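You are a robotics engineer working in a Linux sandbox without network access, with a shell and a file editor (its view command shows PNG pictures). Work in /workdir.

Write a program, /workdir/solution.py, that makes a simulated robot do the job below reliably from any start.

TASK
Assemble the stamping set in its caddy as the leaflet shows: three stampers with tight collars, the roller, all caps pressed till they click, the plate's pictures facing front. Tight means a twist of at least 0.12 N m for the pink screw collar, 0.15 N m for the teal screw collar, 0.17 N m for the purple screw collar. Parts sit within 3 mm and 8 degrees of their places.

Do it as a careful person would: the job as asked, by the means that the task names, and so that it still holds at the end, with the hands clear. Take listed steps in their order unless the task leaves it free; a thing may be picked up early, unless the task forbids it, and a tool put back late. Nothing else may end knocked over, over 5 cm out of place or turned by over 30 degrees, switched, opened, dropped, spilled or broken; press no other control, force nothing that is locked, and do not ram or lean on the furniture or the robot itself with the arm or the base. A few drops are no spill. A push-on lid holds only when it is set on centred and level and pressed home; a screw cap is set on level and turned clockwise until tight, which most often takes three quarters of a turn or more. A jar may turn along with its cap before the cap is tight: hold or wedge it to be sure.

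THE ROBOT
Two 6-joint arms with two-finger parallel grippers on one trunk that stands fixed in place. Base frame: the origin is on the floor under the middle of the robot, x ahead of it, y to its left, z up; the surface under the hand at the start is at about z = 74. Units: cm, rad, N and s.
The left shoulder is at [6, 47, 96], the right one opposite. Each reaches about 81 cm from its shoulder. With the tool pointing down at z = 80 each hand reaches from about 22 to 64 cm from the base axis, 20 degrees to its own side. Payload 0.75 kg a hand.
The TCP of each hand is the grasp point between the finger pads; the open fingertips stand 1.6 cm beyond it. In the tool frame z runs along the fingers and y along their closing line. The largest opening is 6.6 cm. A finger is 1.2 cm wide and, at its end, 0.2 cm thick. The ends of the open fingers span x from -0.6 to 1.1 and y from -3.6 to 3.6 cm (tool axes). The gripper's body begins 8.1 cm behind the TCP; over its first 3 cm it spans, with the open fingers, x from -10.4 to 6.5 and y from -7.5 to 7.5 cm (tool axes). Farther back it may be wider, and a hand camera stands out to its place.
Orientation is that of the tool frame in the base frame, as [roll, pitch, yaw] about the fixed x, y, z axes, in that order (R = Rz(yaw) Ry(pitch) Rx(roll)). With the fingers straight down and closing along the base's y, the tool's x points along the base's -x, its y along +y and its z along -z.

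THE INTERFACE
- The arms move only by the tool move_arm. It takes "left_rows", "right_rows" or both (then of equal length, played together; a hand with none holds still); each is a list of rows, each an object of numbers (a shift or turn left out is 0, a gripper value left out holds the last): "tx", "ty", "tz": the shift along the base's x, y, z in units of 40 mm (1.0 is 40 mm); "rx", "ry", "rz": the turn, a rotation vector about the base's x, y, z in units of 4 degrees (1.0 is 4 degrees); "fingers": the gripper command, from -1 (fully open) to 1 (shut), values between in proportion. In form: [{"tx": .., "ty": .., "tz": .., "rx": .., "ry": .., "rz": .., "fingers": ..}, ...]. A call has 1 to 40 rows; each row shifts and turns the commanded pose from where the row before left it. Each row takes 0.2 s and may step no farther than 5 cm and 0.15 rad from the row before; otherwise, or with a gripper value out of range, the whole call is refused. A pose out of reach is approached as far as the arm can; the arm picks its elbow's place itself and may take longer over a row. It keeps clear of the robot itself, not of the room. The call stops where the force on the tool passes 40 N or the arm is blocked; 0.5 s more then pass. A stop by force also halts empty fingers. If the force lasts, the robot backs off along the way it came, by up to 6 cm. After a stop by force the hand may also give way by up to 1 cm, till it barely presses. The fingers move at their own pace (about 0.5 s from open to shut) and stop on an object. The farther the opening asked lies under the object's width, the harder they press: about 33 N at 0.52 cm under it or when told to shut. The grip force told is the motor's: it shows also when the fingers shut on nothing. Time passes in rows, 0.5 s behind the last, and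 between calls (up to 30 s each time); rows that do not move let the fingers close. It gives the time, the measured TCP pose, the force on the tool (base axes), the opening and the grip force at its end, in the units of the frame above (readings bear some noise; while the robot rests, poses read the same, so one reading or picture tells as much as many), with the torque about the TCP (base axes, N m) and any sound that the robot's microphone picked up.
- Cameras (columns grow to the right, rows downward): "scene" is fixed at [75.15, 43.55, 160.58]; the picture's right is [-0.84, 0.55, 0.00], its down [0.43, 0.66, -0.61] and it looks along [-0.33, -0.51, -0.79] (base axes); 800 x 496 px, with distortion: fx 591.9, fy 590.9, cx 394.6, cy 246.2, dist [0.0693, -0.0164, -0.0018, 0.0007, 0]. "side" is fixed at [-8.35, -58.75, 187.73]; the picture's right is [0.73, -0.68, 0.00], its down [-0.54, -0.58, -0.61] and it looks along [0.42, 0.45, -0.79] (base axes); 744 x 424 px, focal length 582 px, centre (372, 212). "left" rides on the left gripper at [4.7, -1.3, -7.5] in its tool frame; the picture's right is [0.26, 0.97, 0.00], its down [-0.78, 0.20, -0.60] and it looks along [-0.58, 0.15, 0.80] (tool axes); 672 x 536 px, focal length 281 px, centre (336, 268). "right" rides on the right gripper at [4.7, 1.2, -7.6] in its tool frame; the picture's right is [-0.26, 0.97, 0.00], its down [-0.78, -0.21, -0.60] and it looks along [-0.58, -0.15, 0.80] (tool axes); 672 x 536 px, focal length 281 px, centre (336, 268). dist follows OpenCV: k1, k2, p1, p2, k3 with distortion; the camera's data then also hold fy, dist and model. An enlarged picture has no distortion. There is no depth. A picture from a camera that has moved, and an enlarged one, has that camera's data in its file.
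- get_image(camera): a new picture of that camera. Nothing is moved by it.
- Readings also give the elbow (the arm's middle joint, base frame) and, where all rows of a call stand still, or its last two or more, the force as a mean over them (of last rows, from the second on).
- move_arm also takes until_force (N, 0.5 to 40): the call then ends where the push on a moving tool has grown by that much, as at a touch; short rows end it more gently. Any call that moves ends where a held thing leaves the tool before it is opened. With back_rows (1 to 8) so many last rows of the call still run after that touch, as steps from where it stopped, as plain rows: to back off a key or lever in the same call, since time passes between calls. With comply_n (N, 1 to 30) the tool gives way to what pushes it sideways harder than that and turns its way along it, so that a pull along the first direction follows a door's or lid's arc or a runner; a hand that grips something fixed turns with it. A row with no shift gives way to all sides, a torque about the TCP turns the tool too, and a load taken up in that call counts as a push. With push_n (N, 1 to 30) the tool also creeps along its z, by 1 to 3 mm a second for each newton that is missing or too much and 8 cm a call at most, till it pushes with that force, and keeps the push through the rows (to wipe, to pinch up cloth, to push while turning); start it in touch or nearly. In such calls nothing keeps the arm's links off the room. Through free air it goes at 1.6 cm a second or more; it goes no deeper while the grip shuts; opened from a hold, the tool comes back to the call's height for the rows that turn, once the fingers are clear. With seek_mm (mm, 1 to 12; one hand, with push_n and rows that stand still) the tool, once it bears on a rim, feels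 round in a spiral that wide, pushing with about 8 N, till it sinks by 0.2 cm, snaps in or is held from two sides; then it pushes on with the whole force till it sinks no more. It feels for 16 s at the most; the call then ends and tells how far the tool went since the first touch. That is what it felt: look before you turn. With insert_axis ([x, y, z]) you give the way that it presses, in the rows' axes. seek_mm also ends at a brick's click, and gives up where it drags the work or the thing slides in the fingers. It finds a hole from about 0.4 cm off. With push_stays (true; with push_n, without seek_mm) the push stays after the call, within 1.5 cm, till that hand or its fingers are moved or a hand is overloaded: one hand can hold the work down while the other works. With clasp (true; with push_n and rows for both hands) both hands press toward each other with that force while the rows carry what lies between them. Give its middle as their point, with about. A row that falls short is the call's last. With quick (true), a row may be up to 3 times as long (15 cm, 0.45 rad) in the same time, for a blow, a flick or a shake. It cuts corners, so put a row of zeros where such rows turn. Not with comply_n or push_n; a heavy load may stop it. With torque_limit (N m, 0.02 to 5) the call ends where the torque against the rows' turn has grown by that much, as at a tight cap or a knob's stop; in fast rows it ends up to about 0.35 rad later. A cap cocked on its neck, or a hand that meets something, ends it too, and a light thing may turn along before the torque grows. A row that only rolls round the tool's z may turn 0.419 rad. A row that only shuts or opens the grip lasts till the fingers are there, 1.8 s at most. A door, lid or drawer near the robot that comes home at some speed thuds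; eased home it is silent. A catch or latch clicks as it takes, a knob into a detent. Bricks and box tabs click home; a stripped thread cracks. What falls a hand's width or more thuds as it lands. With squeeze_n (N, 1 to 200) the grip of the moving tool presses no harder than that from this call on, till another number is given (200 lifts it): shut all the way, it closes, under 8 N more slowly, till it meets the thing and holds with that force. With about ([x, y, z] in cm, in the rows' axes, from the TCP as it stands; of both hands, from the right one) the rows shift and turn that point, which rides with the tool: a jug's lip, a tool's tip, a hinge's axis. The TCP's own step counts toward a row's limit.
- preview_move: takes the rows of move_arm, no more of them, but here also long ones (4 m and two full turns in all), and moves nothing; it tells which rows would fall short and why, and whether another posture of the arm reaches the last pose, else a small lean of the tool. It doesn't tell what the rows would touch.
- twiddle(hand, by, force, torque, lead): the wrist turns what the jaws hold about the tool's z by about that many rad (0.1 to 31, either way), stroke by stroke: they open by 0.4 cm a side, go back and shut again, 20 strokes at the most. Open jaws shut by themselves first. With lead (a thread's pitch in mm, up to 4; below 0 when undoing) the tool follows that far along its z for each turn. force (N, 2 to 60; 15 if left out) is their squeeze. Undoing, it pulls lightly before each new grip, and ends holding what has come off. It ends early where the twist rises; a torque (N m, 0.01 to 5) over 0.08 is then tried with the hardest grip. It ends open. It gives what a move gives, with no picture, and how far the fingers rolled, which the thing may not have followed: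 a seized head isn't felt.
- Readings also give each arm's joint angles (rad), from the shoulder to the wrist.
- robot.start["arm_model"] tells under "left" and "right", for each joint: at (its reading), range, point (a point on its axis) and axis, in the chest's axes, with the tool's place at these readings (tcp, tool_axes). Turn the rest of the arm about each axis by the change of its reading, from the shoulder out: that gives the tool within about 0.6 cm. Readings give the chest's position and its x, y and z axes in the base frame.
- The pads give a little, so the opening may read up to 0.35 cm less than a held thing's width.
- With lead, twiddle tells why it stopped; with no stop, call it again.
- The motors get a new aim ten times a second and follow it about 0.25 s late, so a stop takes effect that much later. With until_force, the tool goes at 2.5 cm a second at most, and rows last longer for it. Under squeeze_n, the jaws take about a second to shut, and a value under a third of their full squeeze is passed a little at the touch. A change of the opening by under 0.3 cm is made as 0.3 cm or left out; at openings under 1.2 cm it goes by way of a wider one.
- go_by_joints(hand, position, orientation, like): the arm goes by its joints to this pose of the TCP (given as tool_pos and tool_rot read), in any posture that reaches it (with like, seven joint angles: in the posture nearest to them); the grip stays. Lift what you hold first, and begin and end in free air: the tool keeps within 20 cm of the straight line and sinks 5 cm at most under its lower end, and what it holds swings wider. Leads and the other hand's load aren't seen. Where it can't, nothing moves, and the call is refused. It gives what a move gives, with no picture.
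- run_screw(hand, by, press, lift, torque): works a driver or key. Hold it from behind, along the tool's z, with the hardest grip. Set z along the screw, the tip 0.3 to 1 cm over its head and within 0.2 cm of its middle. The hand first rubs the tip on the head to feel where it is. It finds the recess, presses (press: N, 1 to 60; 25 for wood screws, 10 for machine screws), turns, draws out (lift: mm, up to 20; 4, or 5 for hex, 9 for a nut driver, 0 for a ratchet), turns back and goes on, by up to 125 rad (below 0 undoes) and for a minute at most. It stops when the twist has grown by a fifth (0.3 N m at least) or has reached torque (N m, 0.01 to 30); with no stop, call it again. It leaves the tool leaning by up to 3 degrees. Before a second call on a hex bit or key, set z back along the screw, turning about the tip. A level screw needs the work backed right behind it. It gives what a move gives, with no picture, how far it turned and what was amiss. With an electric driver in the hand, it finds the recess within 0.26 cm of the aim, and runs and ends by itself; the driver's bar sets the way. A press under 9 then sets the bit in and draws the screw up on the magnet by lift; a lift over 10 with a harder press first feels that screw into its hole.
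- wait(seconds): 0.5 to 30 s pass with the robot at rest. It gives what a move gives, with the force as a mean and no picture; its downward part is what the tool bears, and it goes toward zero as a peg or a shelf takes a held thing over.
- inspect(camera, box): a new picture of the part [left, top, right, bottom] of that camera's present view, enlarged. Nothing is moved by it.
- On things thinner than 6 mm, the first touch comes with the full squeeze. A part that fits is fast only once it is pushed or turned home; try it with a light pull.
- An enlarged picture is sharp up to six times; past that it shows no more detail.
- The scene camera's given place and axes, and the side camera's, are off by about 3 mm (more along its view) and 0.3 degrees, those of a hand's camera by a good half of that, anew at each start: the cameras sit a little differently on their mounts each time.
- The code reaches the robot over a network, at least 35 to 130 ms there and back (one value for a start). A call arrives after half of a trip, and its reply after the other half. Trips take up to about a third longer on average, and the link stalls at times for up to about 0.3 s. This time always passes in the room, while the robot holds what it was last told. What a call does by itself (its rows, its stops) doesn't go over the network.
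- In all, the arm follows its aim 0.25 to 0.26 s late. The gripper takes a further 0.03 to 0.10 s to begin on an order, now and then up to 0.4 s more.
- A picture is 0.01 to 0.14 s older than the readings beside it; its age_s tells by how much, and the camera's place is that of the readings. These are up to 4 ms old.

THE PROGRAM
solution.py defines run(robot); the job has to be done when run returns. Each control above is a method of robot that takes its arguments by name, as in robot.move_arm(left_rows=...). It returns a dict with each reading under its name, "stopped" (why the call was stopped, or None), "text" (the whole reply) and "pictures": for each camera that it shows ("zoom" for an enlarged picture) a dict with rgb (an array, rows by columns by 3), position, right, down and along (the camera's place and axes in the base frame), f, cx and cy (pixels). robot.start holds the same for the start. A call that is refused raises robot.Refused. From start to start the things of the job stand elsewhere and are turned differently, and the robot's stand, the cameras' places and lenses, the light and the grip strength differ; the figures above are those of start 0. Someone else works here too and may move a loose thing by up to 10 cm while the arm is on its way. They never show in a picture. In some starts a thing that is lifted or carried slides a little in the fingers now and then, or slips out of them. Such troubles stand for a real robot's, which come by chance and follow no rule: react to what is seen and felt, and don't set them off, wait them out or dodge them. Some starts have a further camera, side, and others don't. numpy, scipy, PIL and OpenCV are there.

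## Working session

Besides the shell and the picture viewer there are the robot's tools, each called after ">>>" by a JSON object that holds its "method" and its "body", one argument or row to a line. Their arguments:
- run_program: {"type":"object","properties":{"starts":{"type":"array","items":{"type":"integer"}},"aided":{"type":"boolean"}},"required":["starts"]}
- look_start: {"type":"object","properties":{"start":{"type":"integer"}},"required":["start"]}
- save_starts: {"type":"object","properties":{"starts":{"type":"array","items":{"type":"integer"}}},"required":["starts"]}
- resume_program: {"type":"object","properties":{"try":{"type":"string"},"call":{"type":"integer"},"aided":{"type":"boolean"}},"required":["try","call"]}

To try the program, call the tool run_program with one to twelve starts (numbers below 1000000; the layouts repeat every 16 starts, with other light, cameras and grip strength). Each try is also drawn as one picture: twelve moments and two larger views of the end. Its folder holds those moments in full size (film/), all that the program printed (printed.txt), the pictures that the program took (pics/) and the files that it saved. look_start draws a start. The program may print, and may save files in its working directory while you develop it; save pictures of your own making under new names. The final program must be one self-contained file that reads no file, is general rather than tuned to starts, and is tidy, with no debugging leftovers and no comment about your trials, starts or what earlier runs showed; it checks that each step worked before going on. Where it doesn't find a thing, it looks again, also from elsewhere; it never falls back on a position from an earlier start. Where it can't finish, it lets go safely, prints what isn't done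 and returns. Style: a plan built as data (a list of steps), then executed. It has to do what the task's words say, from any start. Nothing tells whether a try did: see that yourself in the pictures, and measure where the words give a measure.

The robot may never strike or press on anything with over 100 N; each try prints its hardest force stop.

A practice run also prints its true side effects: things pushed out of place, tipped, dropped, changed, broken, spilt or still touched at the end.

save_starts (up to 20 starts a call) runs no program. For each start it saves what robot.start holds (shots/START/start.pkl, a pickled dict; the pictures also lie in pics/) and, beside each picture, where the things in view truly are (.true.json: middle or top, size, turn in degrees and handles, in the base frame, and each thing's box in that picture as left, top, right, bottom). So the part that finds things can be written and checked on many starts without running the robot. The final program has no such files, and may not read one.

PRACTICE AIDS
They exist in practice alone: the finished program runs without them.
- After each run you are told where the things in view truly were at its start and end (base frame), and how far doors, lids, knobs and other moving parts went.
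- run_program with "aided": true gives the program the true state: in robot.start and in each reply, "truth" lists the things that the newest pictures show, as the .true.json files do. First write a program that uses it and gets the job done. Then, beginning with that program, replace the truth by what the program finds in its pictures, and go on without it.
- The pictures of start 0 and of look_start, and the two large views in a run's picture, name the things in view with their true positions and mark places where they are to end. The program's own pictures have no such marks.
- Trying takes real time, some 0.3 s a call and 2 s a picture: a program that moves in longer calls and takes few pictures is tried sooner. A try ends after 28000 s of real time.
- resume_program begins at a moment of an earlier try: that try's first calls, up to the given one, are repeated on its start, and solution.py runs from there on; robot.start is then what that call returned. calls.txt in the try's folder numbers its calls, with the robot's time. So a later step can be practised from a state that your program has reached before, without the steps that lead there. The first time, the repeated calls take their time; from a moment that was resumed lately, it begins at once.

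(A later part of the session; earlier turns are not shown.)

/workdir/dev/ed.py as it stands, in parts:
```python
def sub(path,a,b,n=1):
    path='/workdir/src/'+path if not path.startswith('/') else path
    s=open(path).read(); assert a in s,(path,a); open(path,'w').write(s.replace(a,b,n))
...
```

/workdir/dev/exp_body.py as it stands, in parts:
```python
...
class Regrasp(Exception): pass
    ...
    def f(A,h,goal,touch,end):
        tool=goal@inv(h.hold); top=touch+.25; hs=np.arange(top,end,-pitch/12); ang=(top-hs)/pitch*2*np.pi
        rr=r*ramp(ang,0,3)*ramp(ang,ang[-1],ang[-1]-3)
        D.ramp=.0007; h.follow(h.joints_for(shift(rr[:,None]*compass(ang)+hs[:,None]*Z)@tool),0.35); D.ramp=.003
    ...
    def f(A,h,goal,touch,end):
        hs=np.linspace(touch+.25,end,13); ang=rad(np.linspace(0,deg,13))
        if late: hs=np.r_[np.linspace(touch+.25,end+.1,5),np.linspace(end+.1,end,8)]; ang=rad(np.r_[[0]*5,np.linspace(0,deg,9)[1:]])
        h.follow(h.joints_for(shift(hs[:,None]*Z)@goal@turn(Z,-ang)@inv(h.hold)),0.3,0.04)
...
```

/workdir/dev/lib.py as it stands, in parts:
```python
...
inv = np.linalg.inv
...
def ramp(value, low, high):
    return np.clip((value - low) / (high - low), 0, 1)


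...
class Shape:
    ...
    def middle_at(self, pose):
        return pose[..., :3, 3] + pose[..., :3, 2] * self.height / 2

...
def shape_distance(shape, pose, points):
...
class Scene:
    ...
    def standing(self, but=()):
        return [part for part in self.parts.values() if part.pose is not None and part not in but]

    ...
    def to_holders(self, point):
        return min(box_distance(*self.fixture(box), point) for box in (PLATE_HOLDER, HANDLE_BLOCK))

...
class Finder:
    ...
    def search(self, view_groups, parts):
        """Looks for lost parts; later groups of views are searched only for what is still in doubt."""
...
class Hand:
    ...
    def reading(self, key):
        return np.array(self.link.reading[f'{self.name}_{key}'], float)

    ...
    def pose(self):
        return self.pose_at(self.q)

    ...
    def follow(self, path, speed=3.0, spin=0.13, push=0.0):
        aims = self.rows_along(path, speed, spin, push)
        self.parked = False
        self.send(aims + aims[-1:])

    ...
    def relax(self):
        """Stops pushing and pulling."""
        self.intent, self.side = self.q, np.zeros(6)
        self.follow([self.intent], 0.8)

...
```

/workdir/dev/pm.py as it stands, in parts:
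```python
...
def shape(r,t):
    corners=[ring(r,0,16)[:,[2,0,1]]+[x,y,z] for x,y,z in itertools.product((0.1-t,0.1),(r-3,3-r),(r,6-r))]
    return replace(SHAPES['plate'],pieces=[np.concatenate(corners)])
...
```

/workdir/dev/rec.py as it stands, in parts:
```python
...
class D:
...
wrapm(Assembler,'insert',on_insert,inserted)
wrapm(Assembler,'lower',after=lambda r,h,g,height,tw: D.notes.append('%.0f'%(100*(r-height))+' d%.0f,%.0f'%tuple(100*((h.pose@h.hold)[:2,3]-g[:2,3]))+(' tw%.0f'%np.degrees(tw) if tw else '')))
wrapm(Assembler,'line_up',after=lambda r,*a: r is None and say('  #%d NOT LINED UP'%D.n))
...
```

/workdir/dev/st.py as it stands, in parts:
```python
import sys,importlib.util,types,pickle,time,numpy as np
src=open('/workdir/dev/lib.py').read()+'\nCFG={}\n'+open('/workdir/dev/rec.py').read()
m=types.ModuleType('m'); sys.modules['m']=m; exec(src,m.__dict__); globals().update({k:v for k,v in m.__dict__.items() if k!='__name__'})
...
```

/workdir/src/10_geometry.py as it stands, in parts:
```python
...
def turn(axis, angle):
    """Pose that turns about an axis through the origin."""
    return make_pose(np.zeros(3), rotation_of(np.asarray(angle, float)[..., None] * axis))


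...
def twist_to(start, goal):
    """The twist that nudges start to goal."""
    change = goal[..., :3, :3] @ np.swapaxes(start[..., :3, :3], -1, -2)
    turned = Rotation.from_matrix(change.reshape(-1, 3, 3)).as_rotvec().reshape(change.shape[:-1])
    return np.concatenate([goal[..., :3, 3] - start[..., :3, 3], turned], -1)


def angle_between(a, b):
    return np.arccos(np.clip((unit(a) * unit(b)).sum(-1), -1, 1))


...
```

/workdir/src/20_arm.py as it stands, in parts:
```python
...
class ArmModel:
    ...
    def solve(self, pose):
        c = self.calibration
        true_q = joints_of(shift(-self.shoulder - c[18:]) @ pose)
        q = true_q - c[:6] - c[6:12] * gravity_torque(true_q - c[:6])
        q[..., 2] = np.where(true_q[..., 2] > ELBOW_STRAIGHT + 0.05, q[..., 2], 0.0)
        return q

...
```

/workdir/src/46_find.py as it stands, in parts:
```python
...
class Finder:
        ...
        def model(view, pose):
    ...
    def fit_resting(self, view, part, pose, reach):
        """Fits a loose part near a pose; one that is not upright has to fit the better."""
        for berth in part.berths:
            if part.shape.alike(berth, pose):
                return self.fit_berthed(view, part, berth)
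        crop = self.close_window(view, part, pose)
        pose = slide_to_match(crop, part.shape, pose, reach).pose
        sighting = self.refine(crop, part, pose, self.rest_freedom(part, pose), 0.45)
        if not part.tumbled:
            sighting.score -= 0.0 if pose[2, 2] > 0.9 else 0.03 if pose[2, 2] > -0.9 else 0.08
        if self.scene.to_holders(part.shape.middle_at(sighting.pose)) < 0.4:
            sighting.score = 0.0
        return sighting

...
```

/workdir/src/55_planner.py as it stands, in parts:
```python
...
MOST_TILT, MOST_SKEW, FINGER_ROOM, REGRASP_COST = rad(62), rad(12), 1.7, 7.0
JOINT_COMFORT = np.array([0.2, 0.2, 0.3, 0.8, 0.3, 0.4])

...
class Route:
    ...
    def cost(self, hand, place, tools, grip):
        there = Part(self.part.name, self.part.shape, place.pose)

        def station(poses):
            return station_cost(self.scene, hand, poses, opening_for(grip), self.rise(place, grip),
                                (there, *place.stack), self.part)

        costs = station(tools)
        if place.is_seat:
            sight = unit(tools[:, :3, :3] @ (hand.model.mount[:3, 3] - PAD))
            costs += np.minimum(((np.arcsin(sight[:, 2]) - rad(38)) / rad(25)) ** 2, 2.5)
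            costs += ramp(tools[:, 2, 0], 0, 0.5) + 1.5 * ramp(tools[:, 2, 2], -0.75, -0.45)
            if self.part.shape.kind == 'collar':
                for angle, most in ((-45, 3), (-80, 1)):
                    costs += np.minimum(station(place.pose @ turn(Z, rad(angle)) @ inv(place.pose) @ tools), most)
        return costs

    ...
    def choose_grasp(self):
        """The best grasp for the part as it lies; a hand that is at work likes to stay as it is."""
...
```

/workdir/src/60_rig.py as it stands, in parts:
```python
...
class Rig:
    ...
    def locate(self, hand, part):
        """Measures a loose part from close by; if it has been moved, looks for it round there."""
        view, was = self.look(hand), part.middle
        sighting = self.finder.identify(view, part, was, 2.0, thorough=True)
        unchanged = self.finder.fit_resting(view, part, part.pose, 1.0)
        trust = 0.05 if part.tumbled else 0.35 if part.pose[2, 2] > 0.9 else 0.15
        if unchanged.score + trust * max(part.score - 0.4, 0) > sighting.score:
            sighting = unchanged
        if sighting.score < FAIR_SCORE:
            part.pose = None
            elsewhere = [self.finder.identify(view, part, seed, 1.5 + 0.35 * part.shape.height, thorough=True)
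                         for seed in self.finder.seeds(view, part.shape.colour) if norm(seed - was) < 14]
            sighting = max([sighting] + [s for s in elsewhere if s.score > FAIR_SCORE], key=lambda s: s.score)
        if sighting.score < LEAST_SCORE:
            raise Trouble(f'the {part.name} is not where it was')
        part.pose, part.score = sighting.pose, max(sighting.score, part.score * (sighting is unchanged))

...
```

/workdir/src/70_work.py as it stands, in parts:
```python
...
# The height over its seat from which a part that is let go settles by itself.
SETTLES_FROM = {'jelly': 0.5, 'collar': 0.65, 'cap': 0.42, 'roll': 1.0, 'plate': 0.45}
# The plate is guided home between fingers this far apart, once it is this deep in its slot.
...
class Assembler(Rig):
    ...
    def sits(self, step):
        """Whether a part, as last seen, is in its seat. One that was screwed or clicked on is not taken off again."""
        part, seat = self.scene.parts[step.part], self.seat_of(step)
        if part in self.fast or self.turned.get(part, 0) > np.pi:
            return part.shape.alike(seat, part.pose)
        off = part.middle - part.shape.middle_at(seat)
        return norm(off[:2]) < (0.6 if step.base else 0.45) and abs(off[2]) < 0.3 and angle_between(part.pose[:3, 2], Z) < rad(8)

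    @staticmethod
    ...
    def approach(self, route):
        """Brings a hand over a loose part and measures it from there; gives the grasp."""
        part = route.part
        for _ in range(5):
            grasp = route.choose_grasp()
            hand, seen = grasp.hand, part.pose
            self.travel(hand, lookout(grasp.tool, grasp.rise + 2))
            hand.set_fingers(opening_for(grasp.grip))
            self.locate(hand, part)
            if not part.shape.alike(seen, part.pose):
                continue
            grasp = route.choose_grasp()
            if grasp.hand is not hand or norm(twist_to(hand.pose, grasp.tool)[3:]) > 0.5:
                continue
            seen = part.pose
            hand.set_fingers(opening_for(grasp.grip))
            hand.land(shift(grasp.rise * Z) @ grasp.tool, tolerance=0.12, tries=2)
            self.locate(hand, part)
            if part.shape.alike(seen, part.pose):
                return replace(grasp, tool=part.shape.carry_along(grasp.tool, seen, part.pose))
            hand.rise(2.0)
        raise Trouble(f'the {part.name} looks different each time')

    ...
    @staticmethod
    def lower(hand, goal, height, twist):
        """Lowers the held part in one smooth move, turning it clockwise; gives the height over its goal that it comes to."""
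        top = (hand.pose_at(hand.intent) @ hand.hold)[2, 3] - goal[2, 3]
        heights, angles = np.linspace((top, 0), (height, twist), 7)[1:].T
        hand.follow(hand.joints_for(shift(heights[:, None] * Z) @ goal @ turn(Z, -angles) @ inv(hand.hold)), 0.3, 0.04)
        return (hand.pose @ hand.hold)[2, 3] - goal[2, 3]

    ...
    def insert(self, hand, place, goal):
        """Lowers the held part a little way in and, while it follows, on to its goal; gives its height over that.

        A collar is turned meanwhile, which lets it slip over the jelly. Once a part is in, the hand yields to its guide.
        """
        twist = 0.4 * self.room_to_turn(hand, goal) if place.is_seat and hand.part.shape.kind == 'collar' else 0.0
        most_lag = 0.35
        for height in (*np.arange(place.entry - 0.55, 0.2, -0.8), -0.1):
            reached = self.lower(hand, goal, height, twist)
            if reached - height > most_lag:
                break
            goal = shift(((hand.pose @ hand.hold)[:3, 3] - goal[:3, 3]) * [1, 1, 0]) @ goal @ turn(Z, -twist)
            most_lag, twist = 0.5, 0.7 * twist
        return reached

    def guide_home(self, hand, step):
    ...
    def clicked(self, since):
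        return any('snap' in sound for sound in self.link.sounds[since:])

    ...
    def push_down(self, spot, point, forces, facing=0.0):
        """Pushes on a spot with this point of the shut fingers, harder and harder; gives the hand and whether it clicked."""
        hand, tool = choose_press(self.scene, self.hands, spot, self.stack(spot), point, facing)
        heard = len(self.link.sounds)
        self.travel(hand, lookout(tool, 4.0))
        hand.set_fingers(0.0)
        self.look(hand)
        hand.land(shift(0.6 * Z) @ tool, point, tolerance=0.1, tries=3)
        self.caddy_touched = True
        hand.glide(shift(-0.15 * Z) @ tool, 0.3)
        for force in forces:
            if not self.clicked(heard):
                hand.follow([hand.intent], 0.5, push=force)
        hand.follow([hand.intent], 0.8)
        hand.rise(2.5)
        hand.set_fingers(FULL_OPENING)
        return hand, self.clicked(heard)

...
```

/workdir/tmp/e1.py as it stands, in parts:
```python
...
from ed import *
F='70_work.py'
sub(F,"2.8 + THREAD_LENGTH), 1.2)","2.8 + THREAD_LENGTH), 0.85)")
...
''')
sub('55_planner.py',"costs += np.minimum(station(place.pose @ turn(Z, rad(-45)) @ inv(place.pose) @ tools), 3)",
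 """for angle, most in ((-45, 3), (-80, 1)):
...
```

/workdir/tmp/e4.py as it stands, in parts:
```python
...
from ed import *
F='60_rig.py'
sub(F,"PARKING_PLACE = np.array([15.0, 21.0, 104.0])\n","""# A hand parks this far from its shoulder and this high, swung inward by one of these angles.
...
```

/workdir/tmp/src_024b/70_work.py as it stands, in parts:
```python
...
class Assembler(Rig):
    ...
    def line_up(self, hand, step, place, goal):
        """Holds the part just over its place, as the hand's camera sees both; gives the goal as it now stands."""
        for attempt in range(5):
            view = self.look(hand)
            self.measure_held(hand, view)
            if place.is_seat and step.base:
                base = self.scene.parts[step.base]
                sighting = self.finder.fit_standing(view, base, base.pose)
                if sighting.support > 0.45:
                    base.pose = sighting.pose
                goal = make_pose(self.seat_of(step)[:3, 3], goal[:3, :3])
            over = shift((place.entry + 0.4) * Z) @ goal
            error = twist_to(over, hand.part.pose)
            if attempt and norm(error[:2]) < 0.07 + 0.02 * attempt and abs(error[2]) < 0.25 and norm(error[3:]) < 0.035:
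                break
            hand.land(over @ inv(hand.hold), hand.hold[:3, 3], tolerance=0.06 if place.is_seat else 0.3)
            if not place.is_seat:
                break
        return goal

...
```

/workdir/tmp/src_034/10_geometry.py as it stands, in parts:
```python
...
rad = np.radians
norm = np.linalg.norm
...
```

```bash
cd /workdir && for r in 034 027; do grep -h -B1 -E "INS \w+ barrel seat" runs/${r}_*/log.txt | grep -v "^--" | paste - - | sed -E 's/ +/ /g; s/#[0-9]+ insert from \[[^]]*\] \[[^]]*\]//; s/#[0-9]+ INS//; s/barrel seat//' | awk '{for(i=1;i<=NF;i++) if($i=="F"){h=$(i-1)}; if(h>=0.3) print}' | cut -c1-120; done
```

```text
  true [-0.1 -0.1 1.8]	  teal  1.41 F [-8. 11. 6.] | 36 d7,-1
  true [-0. -0.07 1.9 ]	  teal  1.35 F [-12. 15. 12.] | 26 d10,1 | 110 d16,2
  true [ 0.07 -0.04 1.8 ]	  teal  1.59 F [-6. 10. 6.] | 54 d24,-5
  true [ 0.05 -0.13 1.8 ]	  teal  1.46 F [-2. 1. 5.] | 41 d9,-21
  true [ 0.05 -0.07 1.9 ]	  teal  1.52 F [-7. 9. 6.] | 47 d12,0
  true [-0. 0. 1.9]	  purple  1.37 F [-4. 4. 8.] | 22 d8,-2 | 112 d23,-41
  true [-0.01 0.11 1.9 ]	  purple  0.47 F [-12. 17. 7.] | 18 d8,1 | 23 d-1,-10 | 57 d8,-13
  true [-0. 0.1 2.2]	  purple  1.41 F [ 1. -1. 4.] | 36 d6,6
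  true [-0.14 0.02 1.9 ]	  purple  1.38 F [-7. 6. 8.] | 29 d18,-5 | 113 d29,-63
  true [-0.01 -0. 1.9 ]	  teal  1.24 F [-6. 6. 15.] | 23 d4,-3 | 99 d11,1
  true [0.01 0.1 1.9 ]	  pink  1.40 F [-11. 6. 11.] | 33 d28,-10 | 115 d16,-62
  true [0.01 0.1 2.1 ]	  purple  1.35 F [-11. 15. 9.] | 26 d14,-7 | 110 d15,-34
  true [-0.11 0.3 2.1 ]	  teal  1.04 F [ 7. -6. 10.] | 26 d10,-4 | 79 d19,-48
  true [-0.21 0.08 2.1 ]	  teal  0.42 F [-7. 8. 7.] | 2 d9,1 | 30 d4,-3 | 52 d4,-1
  true [-0.25 0.12 2. ]	  teal  1.05 F [-7. 8. 12.] | 8 d-4,3 | 80 d5,-7
  true [-0.22 -0.04 2. ]	  teal  1.15 F [-5. 5. 12.] | 11 d7,-3 | 90 d14,-10
  true [-0.19 0.14 1.9 ]	  teal  1.24 F [-3. 2. 13.] | 18 d8,5 | 99 d30,-11
  true [ 0.01 -0. 1.9 ]	  purple  1.45 F [-10. 11. 10.] | 29 d23,-9 | 120 d26,-43
  true [-0.03 0.02 1.9 ]	  purple  0.44 F [-14. 15. 7.] | 13 d10,-7 | 25 d9,-11 | 54 d12,-20
  true [-0.09 0. 1.8 ]	  pink  0.94 F [-2. 1. 9.] | 21 d2,2 | 69 d-2,-18
  true [-0.1 -0. 2. ]	  purple  0.90 F [-6. 7. 6.] | 20 d8,-6 | 65 d10,-27
  true [-0.5 -0.3 1.9]	  teal  1.44 F [-6. 8. 7.] | 39 d5,2
  true [ 0.09 -0.07 2.1 ]	  teal  0.62 F [-12. 16. 8.] | 15 d14,3 | 46 d23,3 | 72 d18,1
  true [-0.2 -0. 1.9]	  teal  1.19 F [-5. 5. 10.] | 10 d12,-16 | 94 d35,-30
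  true [-0.12 -0. 2.1 ]	  pink  1.25 F [-5. 7. 9.] | 15 d22,-1 | 100 d51,-24
  true [-0.01 0.01 2. ]	  purple  1.43 F [-4. 7. 3.] | 38 d21,-10
  true [0.03 0.01 2. ]	  pink  1.31 F [-2. 1. 10.] | 21 d7,-6 | 106 d48,-27
  true [-0.01 -0.1 2. ]	  teal  1.41 F [-2. -2. 9.] | 30 d4,28 | 116 d24,44
  true [-0.11 0.11 1.7 ]	  purple  1.51 F [ 1. -0. 3.] | 46 d34,-8
  true [-0.1 0.1 1.9]	  purple  1.53 F [-1. 0. 8.] | 30 d17,-18 | 128 d32,-62
  true [-0.04 0.02 2. ]	  purple  0.63 F [-4. 7. 7.] | 18 d8,-6 | 32 d13,-28 | 73 d21,-30
  true [-0.08 0.11 2.2 ]	  purple  1.03 F [-9. 9. 7.] | 14 d-1,0 | 78 d11,-22
  true [-0.1 0.11 2.2 ]	  purple  1.22 F [-5. 6. 8.] | 22 d-1,3 | 97 d13,-20
  true [ 0.11 -0.01 2.1 ]	  purple  1.42 F [-4. 4. 6.] | 37 d26,-0
  true [-0.11 -0.1 2.1 ]	  pink  1.18 F [ 3. 1. 11.] | 12 d-4,9 | 93 d34,33
  true [ 0.68 -1.09 1.4 ]	  purple  2.60 F [-11. 10. 26.] | 155 d18,-56
  true [0.14 0.23 2. ]	  purple  1.11 F [-7. 9. 6.] | 34 d14,-8 | 86 d17,-41
  true [0.1 0.12 2.1 ]	  purple  0.91 F [-4. 3. 4.] | 21 d1,-5 | 66 d11,-22
  true [0.17 0.13 2. ]	  purple  1.48 F [-6. 7. 7.] | 43 d12,-5
  true [-0.01 0.19 1.9 ]	  purple  1.24 F [-10. 11. 8.] | 34 d7,-12 | 99 d35,-36
  true [0.01 0.23 2. ]	  purple  1.36 F [-4. 4. 8.] | 32 d-11,-5 | 111 d21,-26
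  true [0.02 0.24 2.2 ]	  purple  1.07 F [-6. 7. 8.] | 23 d-2,-1 | 82 d5,-17
  true [-0.05 0.04 2. ]	  purple  0.76 F [-3. 4. 3.] | 19 d16,-8 | 51 d14,-31
  true [0.01 0.17 2. ]	  purple  0.32 F [-12. 16. 4.] | 20 d7,-10 | 23 d11,-12 | 42 d12,-22
```

```bash
cd /workdir && cat > dev/lg1.py <<'E'
import re,glob,sys,collections,numpy as np
R=collections.defaultdict(list)
for run in sys.argv[1:]:
  for d in sorted(glob.glob(f'/workdir/runs/{run}_start*')):
    for c in open(d+'/log.txt').read().split('  place ')[1:]:
        c=c.split('STEP')[0]
        m=re.search(r'INS (?:\w+ )?(\w+) (seat|rest) (\S+) F \[(.*?)\] \| (\S+) d(\S+),(\S+)',c); f=re.search(r'insert from \[(.*?)\] \[.*?\] true \[(.*?)\]',c)
        if not m or not f: continue
        q=[float(x) for x in re.search(r'q \[(.*?)\]',c)[1].split()]; u=np.array([np.cos(q[0]),np.sin(q[0])]); v=np.array([-u[1],u[0]])
        dd=np.array([float(m[6]),float(m[7])]); s=np.array(f[1].split(),float)*100; t=np.array(f[2].split(),float)*100
        ok=float(m[3])<{'collar':.65,'jelly':.5,'cap':.42}.get(m[1],.3)
        R[m[1],m[2],ok].append([float(m[5]),dd@u,dd@v,s[:2]@u,s[:2]@v,s[2],t[:2]@u,t[:2]@v,t[2]])
print('kind: n | lag, out, side | start out, side, z | true out, side, z')
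for k in sorted(R):
    a=np.array(R[k]); print('%-26s'%(k,),'%3d'%len(a),' '.join('%4.0f±%-3.0f'%(x,y) for x,y in zip(a.mean(0),a.std(0))))
E
python dev/lg1.py 034 027
```

```text
Traceback (most recent call last):
  File "/workdir/dev/lg1.py", line 9, in <module>
    q=[float(x) for x in re.search(r'q \[(.*?)\]',c)[1].split()]; u=np.array([np.cos(q[0]),np.sin(q[0])]); v=np.array([-u[1],u[0]])
                         ~~~~~~~~~~~~~~~~~~~~~~~~~~~^^^
TypeError: 'NoneType' object is not subscriptable
```

```bash
cd /workdir && sed -i "s/if not m or not f: continue/if not m or not f or c.startswith('NONE'): continue/" dev/lg1.py && python dev/lg1.py 034 027
```

```text
kind: n | lag, out, side | start out, side, z | true out, side, z
('barrel', 'rest', False)    1   40±0     13±0      2±0     -3±0    -10±0     47±0      2±0    -18±0     31±0  
('barrel', 'rest', True)    14   20±8     12±13     3±7      6±7      1±7     52±9      1±22   -11±17    49±11 
('barrel', 'seat', False)   44   29±22    11±11     5±8      0±4     -1±4    209±11    -4±22    -1±13   197±15 
('barrel', 'seat', True)    72   10±12     1±4      3±6     -1±4     -1±3    205±7     -6±7     -0±7    194±11 
('cap', 'rest', True)        3   15±7     20±7     10±3     12±11     5±5     63±4     16±12    -1±6     74±7  
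('cap', 'seat', False)       6   48±44    12±11     4±10    -3±8     -3±3    132±31   -21±9     -8±6    118±31 
('cap', 'seat', True)       91    2±11     0±6      4±7      0±4     -0±4    127±15    -7±8      2±9    119±16 
('collar', 'seat', False)   41   55±13    21±8     -5±8     -1±5      1±5    128±11    -4±10    -0±6    116±13 
('collar', 'seat', True)    68    1±14     3±8     -2±5     -0±5      0±4    130±11    -3±8     -2±6    119±11 
('handle', 'rest', True)     4   20±4      0±6     -1±3      1±2     -2±3     48±4     -2±11    -4±10    34±11 
('handle', 'seat', False)    2   24±2      9±3      3±1     -4±2      5±1    242±6     -7±2     12±2    235±5  
('handle', 'seat', True)    20    3±7     -2±5      3±5     -2±4      0±4    246±6     -9±7     10±9    246±9  
('jelly', 'rest', True)      8   16±9     20±12     2±5      9±13    -1±4     46±15    -0±9      5±6     37±15 
('jelly', 'seat', False)     6   40±19    21±8      8±4     -1±4      1±4    127±7      1±6      2±7    113±9  
('jelly', 'seat', True)     69    1±10    -0±6      1±5     -0±4     -1±3    125±9     -1±6     -1±6    109±10 
('plate', 'rest', False)     1   22±0     24±0      0±0      9±0     -0±0    258±0     21±0     -5±0    232±0  
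('plate', 'rest', True)      1   -1±0     -9±0      2±0     -5±0      2±0    234±0      0±0      0±0    212±0  
('plate', 'seat', False)    18   44±24    17±12     8±9      1±5      2±3    161±35     2±9     -4±7    137±42 
('plate', 'seat', True)     15    5±18    -1±6     -1±10    -0±3      1±3    187±35    -7±5      0±7    175±39 
('roll', 'rest', True)       6    7±2     -5±9      4±6     -1±4      3±6     43±4    -12±12    12±9     39±7  
('roll', 'seat', False)      1    2±0    -15±0     -5±0     -1±0      0±0    615±0     -8±0      7±0    610±0  
('roll', 'seat', True)      20    1±6     -2±4      4±6     -0±3      1±3    617±9     -4±5      7±8    604±9  
```

```bash
cd /workdir && python - <<'E'
import sys; sys.path.insert(0,'dev')
from ed import *
# A
sub('46_find.py','''        if self.scene.to_holders(part.shape.middle_at(sighting.pose)) < 0.4:
            sighting.score = 0.0
''','''        middle = part.shape.middle_at(sighting.pose)
        room = [shape_distance(other.shape, other.pose, middle) for other in self.scene.standing([part]) if other.placed]
        if min([self.scene.to_holders(middle)] + room) < 0.4:
            sighting.score = 0.0
''')
# B
sub('70_work.py','''        for _ in range(5):
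            grasp = route.choose_grasp()
            hand, seen = grasp.hand, part.pose''','''        for attempt in range(5):
            grasp = route.choose_grasp()
            hand, seen = grasp.hand, part.pose''')
sub('70_work.py','''            grasp = route.choose_grasp()
            if grasp.hand is not hand or norm(twist_to(hand.pose, grasp.tool)[3:]) > 0.5:
                continue
            seen = part.pose
''','''            better = route.choose_grasp()
            if better.hand is hand and norm(twist_to(hand.pose, better.tool)[3:]) < 0.5:
                grasp, seen = better, part.pose
            elif attempt < 2:
                continue
''')
# C
sub('60_rig.py','''        trust = 0.05 if part.tumbled else 0.35 if part.pose[2, 2] > 0.9 else 0.15
''','''        trust = 0.05 if part.tumbled else 0.35 if part.pose[2, 2] > 0.9 or part.score > 0.85 else 0.15
''')
# D
sub('70_work.py','''        off = part.middle - part.shape.middle_at(seat)
        return norm(off[:2]) < (0.6 if step.base else 0.45) and abs(off[2]) < 0.3 and angle_between(part.pose[:3, 2], Z) < rad(8)
''','''        off, tilt = part.middle - part.shape.middle_at(seat), angle_between(part.pose[:3, 2], Z)
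        most_tilt = rad(4 if step.action == 'press' else 8)
        return norm(off[:2]) < (0.6 if step.base else 0.45) and abs(off[2]) < 0.3 and tilt < most_tilt
''')
sub('70_work.py',"            if not self.clicked(heard):\n                hand.follow([hand.intent], 0.5","            if not self.clicked(heard) and norm(hand.reading('contact_force')) < 34:\n                hand.follow([hand.intent], 0.5")
# E
sub('55_planner.py','''            if self.part.shape.kind == 'collar':
''','''            if self.part.shape.kind in ('collar', 'cap'):
                costs += 12 * ramp(hand.model.solve(tools)[:, 2], SUPPLE_ELBOW, SUPPLE_ELBOW - 0.25)
            if self.part.shape.kind == 'collar':
''')
sub('55_planner.py',"JOINT_COMFORT =","# An elbow that is bent less than this moves the hand in jerks.\nSUPPLE_ELBOW = 0.85\nJOINT_COMFORT =")
E
grep -h -E "pushed" runs/034_start64/log.txt | head -3; ls runs/034_start75/state* runs/034_start76/state* runs/034_start64/state* runs/034_start73/state* | xargs -n1 basename | tr '\n' ' ' | sed 's/.pkl//g; s/state//g'; cat dev/exp_body.py | head -30
```

```text
  #1196 pushed [51.36 -5.29 83.25] right True
  #1250 pushed [51.36  1.91 83.25] left True
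  #1319 pushed [51.36  8.31 83.25] left True
0_170 10_773 10_938 11_1015 12_1144 13_1183 14_1198 15_1237 16_1252 17_1299 18_1321 19_1364 1_61 20_1409 21_1456 22_1473 22_1760 23_1820 2_243 3_279 4_314 5_347 6_393 7_433 8_563 9_623 0_61 10_841 11_935 12_1093 13_1132 14_1147 15_1186 16_1205 17_1249 18_1268 19_1310 1_133 20_1362 21_1400 22_1415 23_1486 2_311 3_350 4_400 5_441 6_482 7_518 8_649 9_708 0_129 10_753 11_791 12_1174 13_1219 14_1234 15_1279 16_1296 16_1366 16_1427 16_1488 17_1498 18_1515 19_1571 19_1629 1_61 20_1670 21_1708 22_1723 23_1760 2_207 3_277 4_314 5_378 6_413 7_457 8_585 8_961 9_1005 0_148 10_1131 10_873 11_1297 12_1450 13_1504 14_1523 15_1573 16_1588 16_1703 17_1749 18_1768 19_1808 19_1862 1_61 20_1923 21_1961 22_1961 23_2029 2_197 2_275 3_335 4_385 5_431 6_464 7_511 8_639 9_728 
# ---- insertion experiments (practice only)
class Regrasp(Exception): pass
def aims_sharp(self, path, push):
    corners = np.array([self.intent, *path])
    fine = np.concatenate([np.linspace(a, b, int(np.abs(b - a).max() / 0.01) + 3)[1:] for a, b in zip(corners, corners[1:])])
    sides = []
    for step in np.diff(fine, axis=0, prepend=corners[:1]):
        self.side = np.clip(self.side + step / D.ramp, -1, 1); sides.append(self.side)
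    self.intent = fine[-1]; middle, half = sticking(fine)
    aims = fine - middle + np.array(sides) * half - self.trim
    return aims - np.array([jacobian(q)[2] for q in fine]) * push / 100 / JOINT_STIFFNESS if push else aims
D.ramp=0.003; Hand.aims_along=aims_sharp
TOUCH={'barrel':1.6,'collar':0.85,'handle':2.0,'jelly':0.8}
def s_plain(A,h,goal,touch,end):
    h.glide(shift(end*Z)@goal@inv(h.hold),0.3)
def s_helix(r,pitch):
    def f(A,h,goal,touch,end):
        tool=goal@inv(h.hold); top=touch+.25; hs=np.arange(top,end,-pitch/12); ang=(top-hs)/pitch*2*np.pi
        rr=r*ramp(ang,0,3)*ramp(ang,ang[-1],ang[-1]-3)
        D.ramp=.0007; h.follow(h.joints_for(shift(rr[:,None]*compass(ang)+hs[:,None]*Z)@tool),0.35); D.ramp=.003
    return f
def s_twist(deg,late=False):
    def f(A,h,goal,touch,end):
        hs=np.linspace(touch+.25,end,13); ang=rad(np.linspace(0,deg,13))
        if late: hs=np.r_[np.linspace(touch+.25,end+.1,5),np.linspace(end+.1,end,8)]; ang=rad(np.r_[[0]*5,np.linspace(0,deg,9)[1:]])
        h.follow(h.joints_for(shift(hs[:,None]*Z)@goal@turn(Z,-ang)@inv(h.hold)),0.3,0.04)
    return f
def s_rock(deg):
    def f(A,h,goal,touch,end):
```

```bash
cd /workdir && sed -n '30,100p' dev/exp_body.py | cut -c1-220
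```

```text
    def f(A,h,goal,touch,end):
        hs=np.linspace(touch+.25,end,33); ang=rad(deg)*np.sin(np.linspace(0,8*np.pi,33))
        h.follow(h.joints_for(shift(hs[:,None]*Z)@goal@turn(Z,-ang)@inv(h.hold)),0.3,0.03)
    return f
def s_push(F):
    def f(A,h,goal,touch,end):
        tool=goal@inv(h.hold); h.glide(shift((touch-.25)*Z)@tool,0.3)
        for k in range(2):
            h.glide(shift((min(A.height_over(h,goal),touch)-.1)*Z)@tool,0.3,push=F)
        if A.height_over(h,goal)<touch-.35: h.glide(shift(end*Z)@tool,0.3)
    return f
STRAT={'plain':s_plain,'helix':s_helix(.14,.14),'twist':s_twist(35),'late':s_twist(35,True),'rock':s_rock(3),'push':s_push(5)}
_set_down=Assembler.set_down
def exp_set_down(A,route,step,grasp,places):
    hand,part=grasp.hand,route.part; kind=part.shape.kind; todo=D.todo.get(kind)
    if not todo or len(places)==1: return _set_down(A,route,step,grasp,places)
    while todo:
        place,goal=route.choose_place(hand,grasp.grip,places)
        if place is None or not place.is_seat: return _set_down(A,route,step,grasp,places)
        name,along,across=todo.pop(0); tool=goal@inv(hand.hold)
        A.travel(hand,shift((place.entry+2)*Z)@tool)
        u=unit((tool[:3,:3]@(PAD-hand.model.mount[:3,3]))*[1,1,0]); v=np.cross(Z,u)
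        g=A.line_up(hand,place,shift(along*u+across*v)@goal,None)
        if g is None: continue
        def tru(n,p):
            t=D.tr[n]; d=np.array(t['centre'])+D.off-p; return '%.1f %.1f %.1f t%d'%(d@u,d@v,d[2],t['tilt'])
        mid=part.shape.middle_at(goal); t0=tru(part.name,mid); touch=TOUCH[kind]; end=touch-D.cfg.get('over',.55)
        STRAT[name](A,hand,g,touch,end)
        hgt=A.height_over(hand,g); d=(hand.pose@hand.hold)[:3,3]-g[:3,3]; A.look(hand); t=D.tr[part.name]; t1=tru(part.name,mid); th=t['centre'][2]-mid[2]; tl=t['tilt']
        b=' base t%d'%D.tr[step.base]['tilt'] if step.base else ''
        hand.relax(); hand.glide(shift((place.entry+1.5-hgt)*Z)@hand.pose,0.6); hand.bumped=True; A.measure_held(hand,A.look(hand))
        nod=D.tr[part.name]['tilt']; under=' '.join('%s %.1f t%d'%(p.shape.kind,D.tr[p.name]['centre'][2]-p.middle[2],D.tr[p.name]['tilt']) for p in place.stack if abs(D.tr[p.name]['centre'][2]-p.middle[2])>.15 or D.tr[p
        say('TRIAL',part.name,name,'%.2f %.2f'%(along,across),'lag %.2f truelag %.2f tilt %d'%(hgt-end,th-end,tl),'| from',t0,'to',t1,'defl %.2f %.2f'%(d@u,d@v),b,'after t%d'%nod,under,'#%d'%D.n)
        if under and any(abs(D.tr[p.name]['centre'][2]-p.middle[2])>.35 or D.tr[p.name]['tilt']>3 for p in place.stack): raise Halt()
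        if nod>3: return _set_down(A,route,step,grasp,places[-1:])
    if kind=='collar': _set_down(A,route,step,grasp,places[-1:]); raise Halt()
    return _set_down(A,route,step,grasp,places[-1:])
Assembler.set_down=exp_set_down
def old_lower(A,hand,goal,patience):
    tool=goal@inv(hand.hold); top=A.height_over(hand,goal)
    for height in np.r_[np.arange(top-0.9,0.25,-0.8),-0.1]:
        hand.glide(shift(height*Z)@tool,0.3)
        if A.height_over(hand,goal)-height>.45: break
    return A.height_over(hand,goal)
Assembler.lower=old_lower; wrapm(Assembler,'lower',on_lower,lowered)
AIMS=((0,0,0),(-.12,0,0),(.1,0,0),(-.05,.12,0),(-.05,-.12,0)); MOST_TRIES=30
_run=run
def run(robot):
    seed=int(abs(robot.start['left_tool_pos'][0]*1000+robot.start['right_tool_pos'][1]*7000+np.asarray(robot.start['pictures']['scene']['rgb']).sum()%997)); rng=np.random.default_rng(seed)
    c=seed%3; CFG['skip']=[i for i in range(23) if i not in(c,3+c,6+2*c)]; D.todo={}
    for kind,(names,offs) in CFG['plan'].items():
        t=[(n,a,b) for n in names for a,b in offs]; D.todo[kind]=[t[i] for i in rng.permutation(len(t))]
    _run(robot)
```

```bash
cd /workdir && python - <<'E'
import sys; sys.path.insert(0,'dev')
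from ed import *
sub('70_work.py',"def lower(hand, goal, height, twist):","def lower(hand, goal, height, twist, push=0.0):")
sub('70_work.py',"@ inv(hand.hold)), 0.3, 0.04)\n        return (hand.pose","@ inv(hand.hold)), 0.3, 0.04, push)\n        return (hand.pose")
sub('70_work.py','''            reached = self.lower(hand, goal, height, twist)
            if reached - height > most_lag:
''','''            reached = self.lower(hand, goal, height, twist)
            if twist and reached - height > most_lag and reached > SETTLES_FROM['collar']:
                hand.relax()
                goal = goal @ turn(Z, -twist)
                reached = self.lower(hand, goal, reached - 0.15, twist, push=8.0)
            if reached - height > most_lag:
''')
sub('70_work.py',"SETTLES_FROM = {'jelly'","SETTLES_FROM = {'barrel': 1.25, 'jelly'")
sub('/workdir/dev/rec.py',"lambda r,h,g,height,tw: D.notes.append('%.0f'","lambda r,h,g,height,tw,push=0: D.notes.append(('PUSH ' if push else '')+'%.0f'")
E
python build.py rec "troubles=8"
```

```text
(no output)
```

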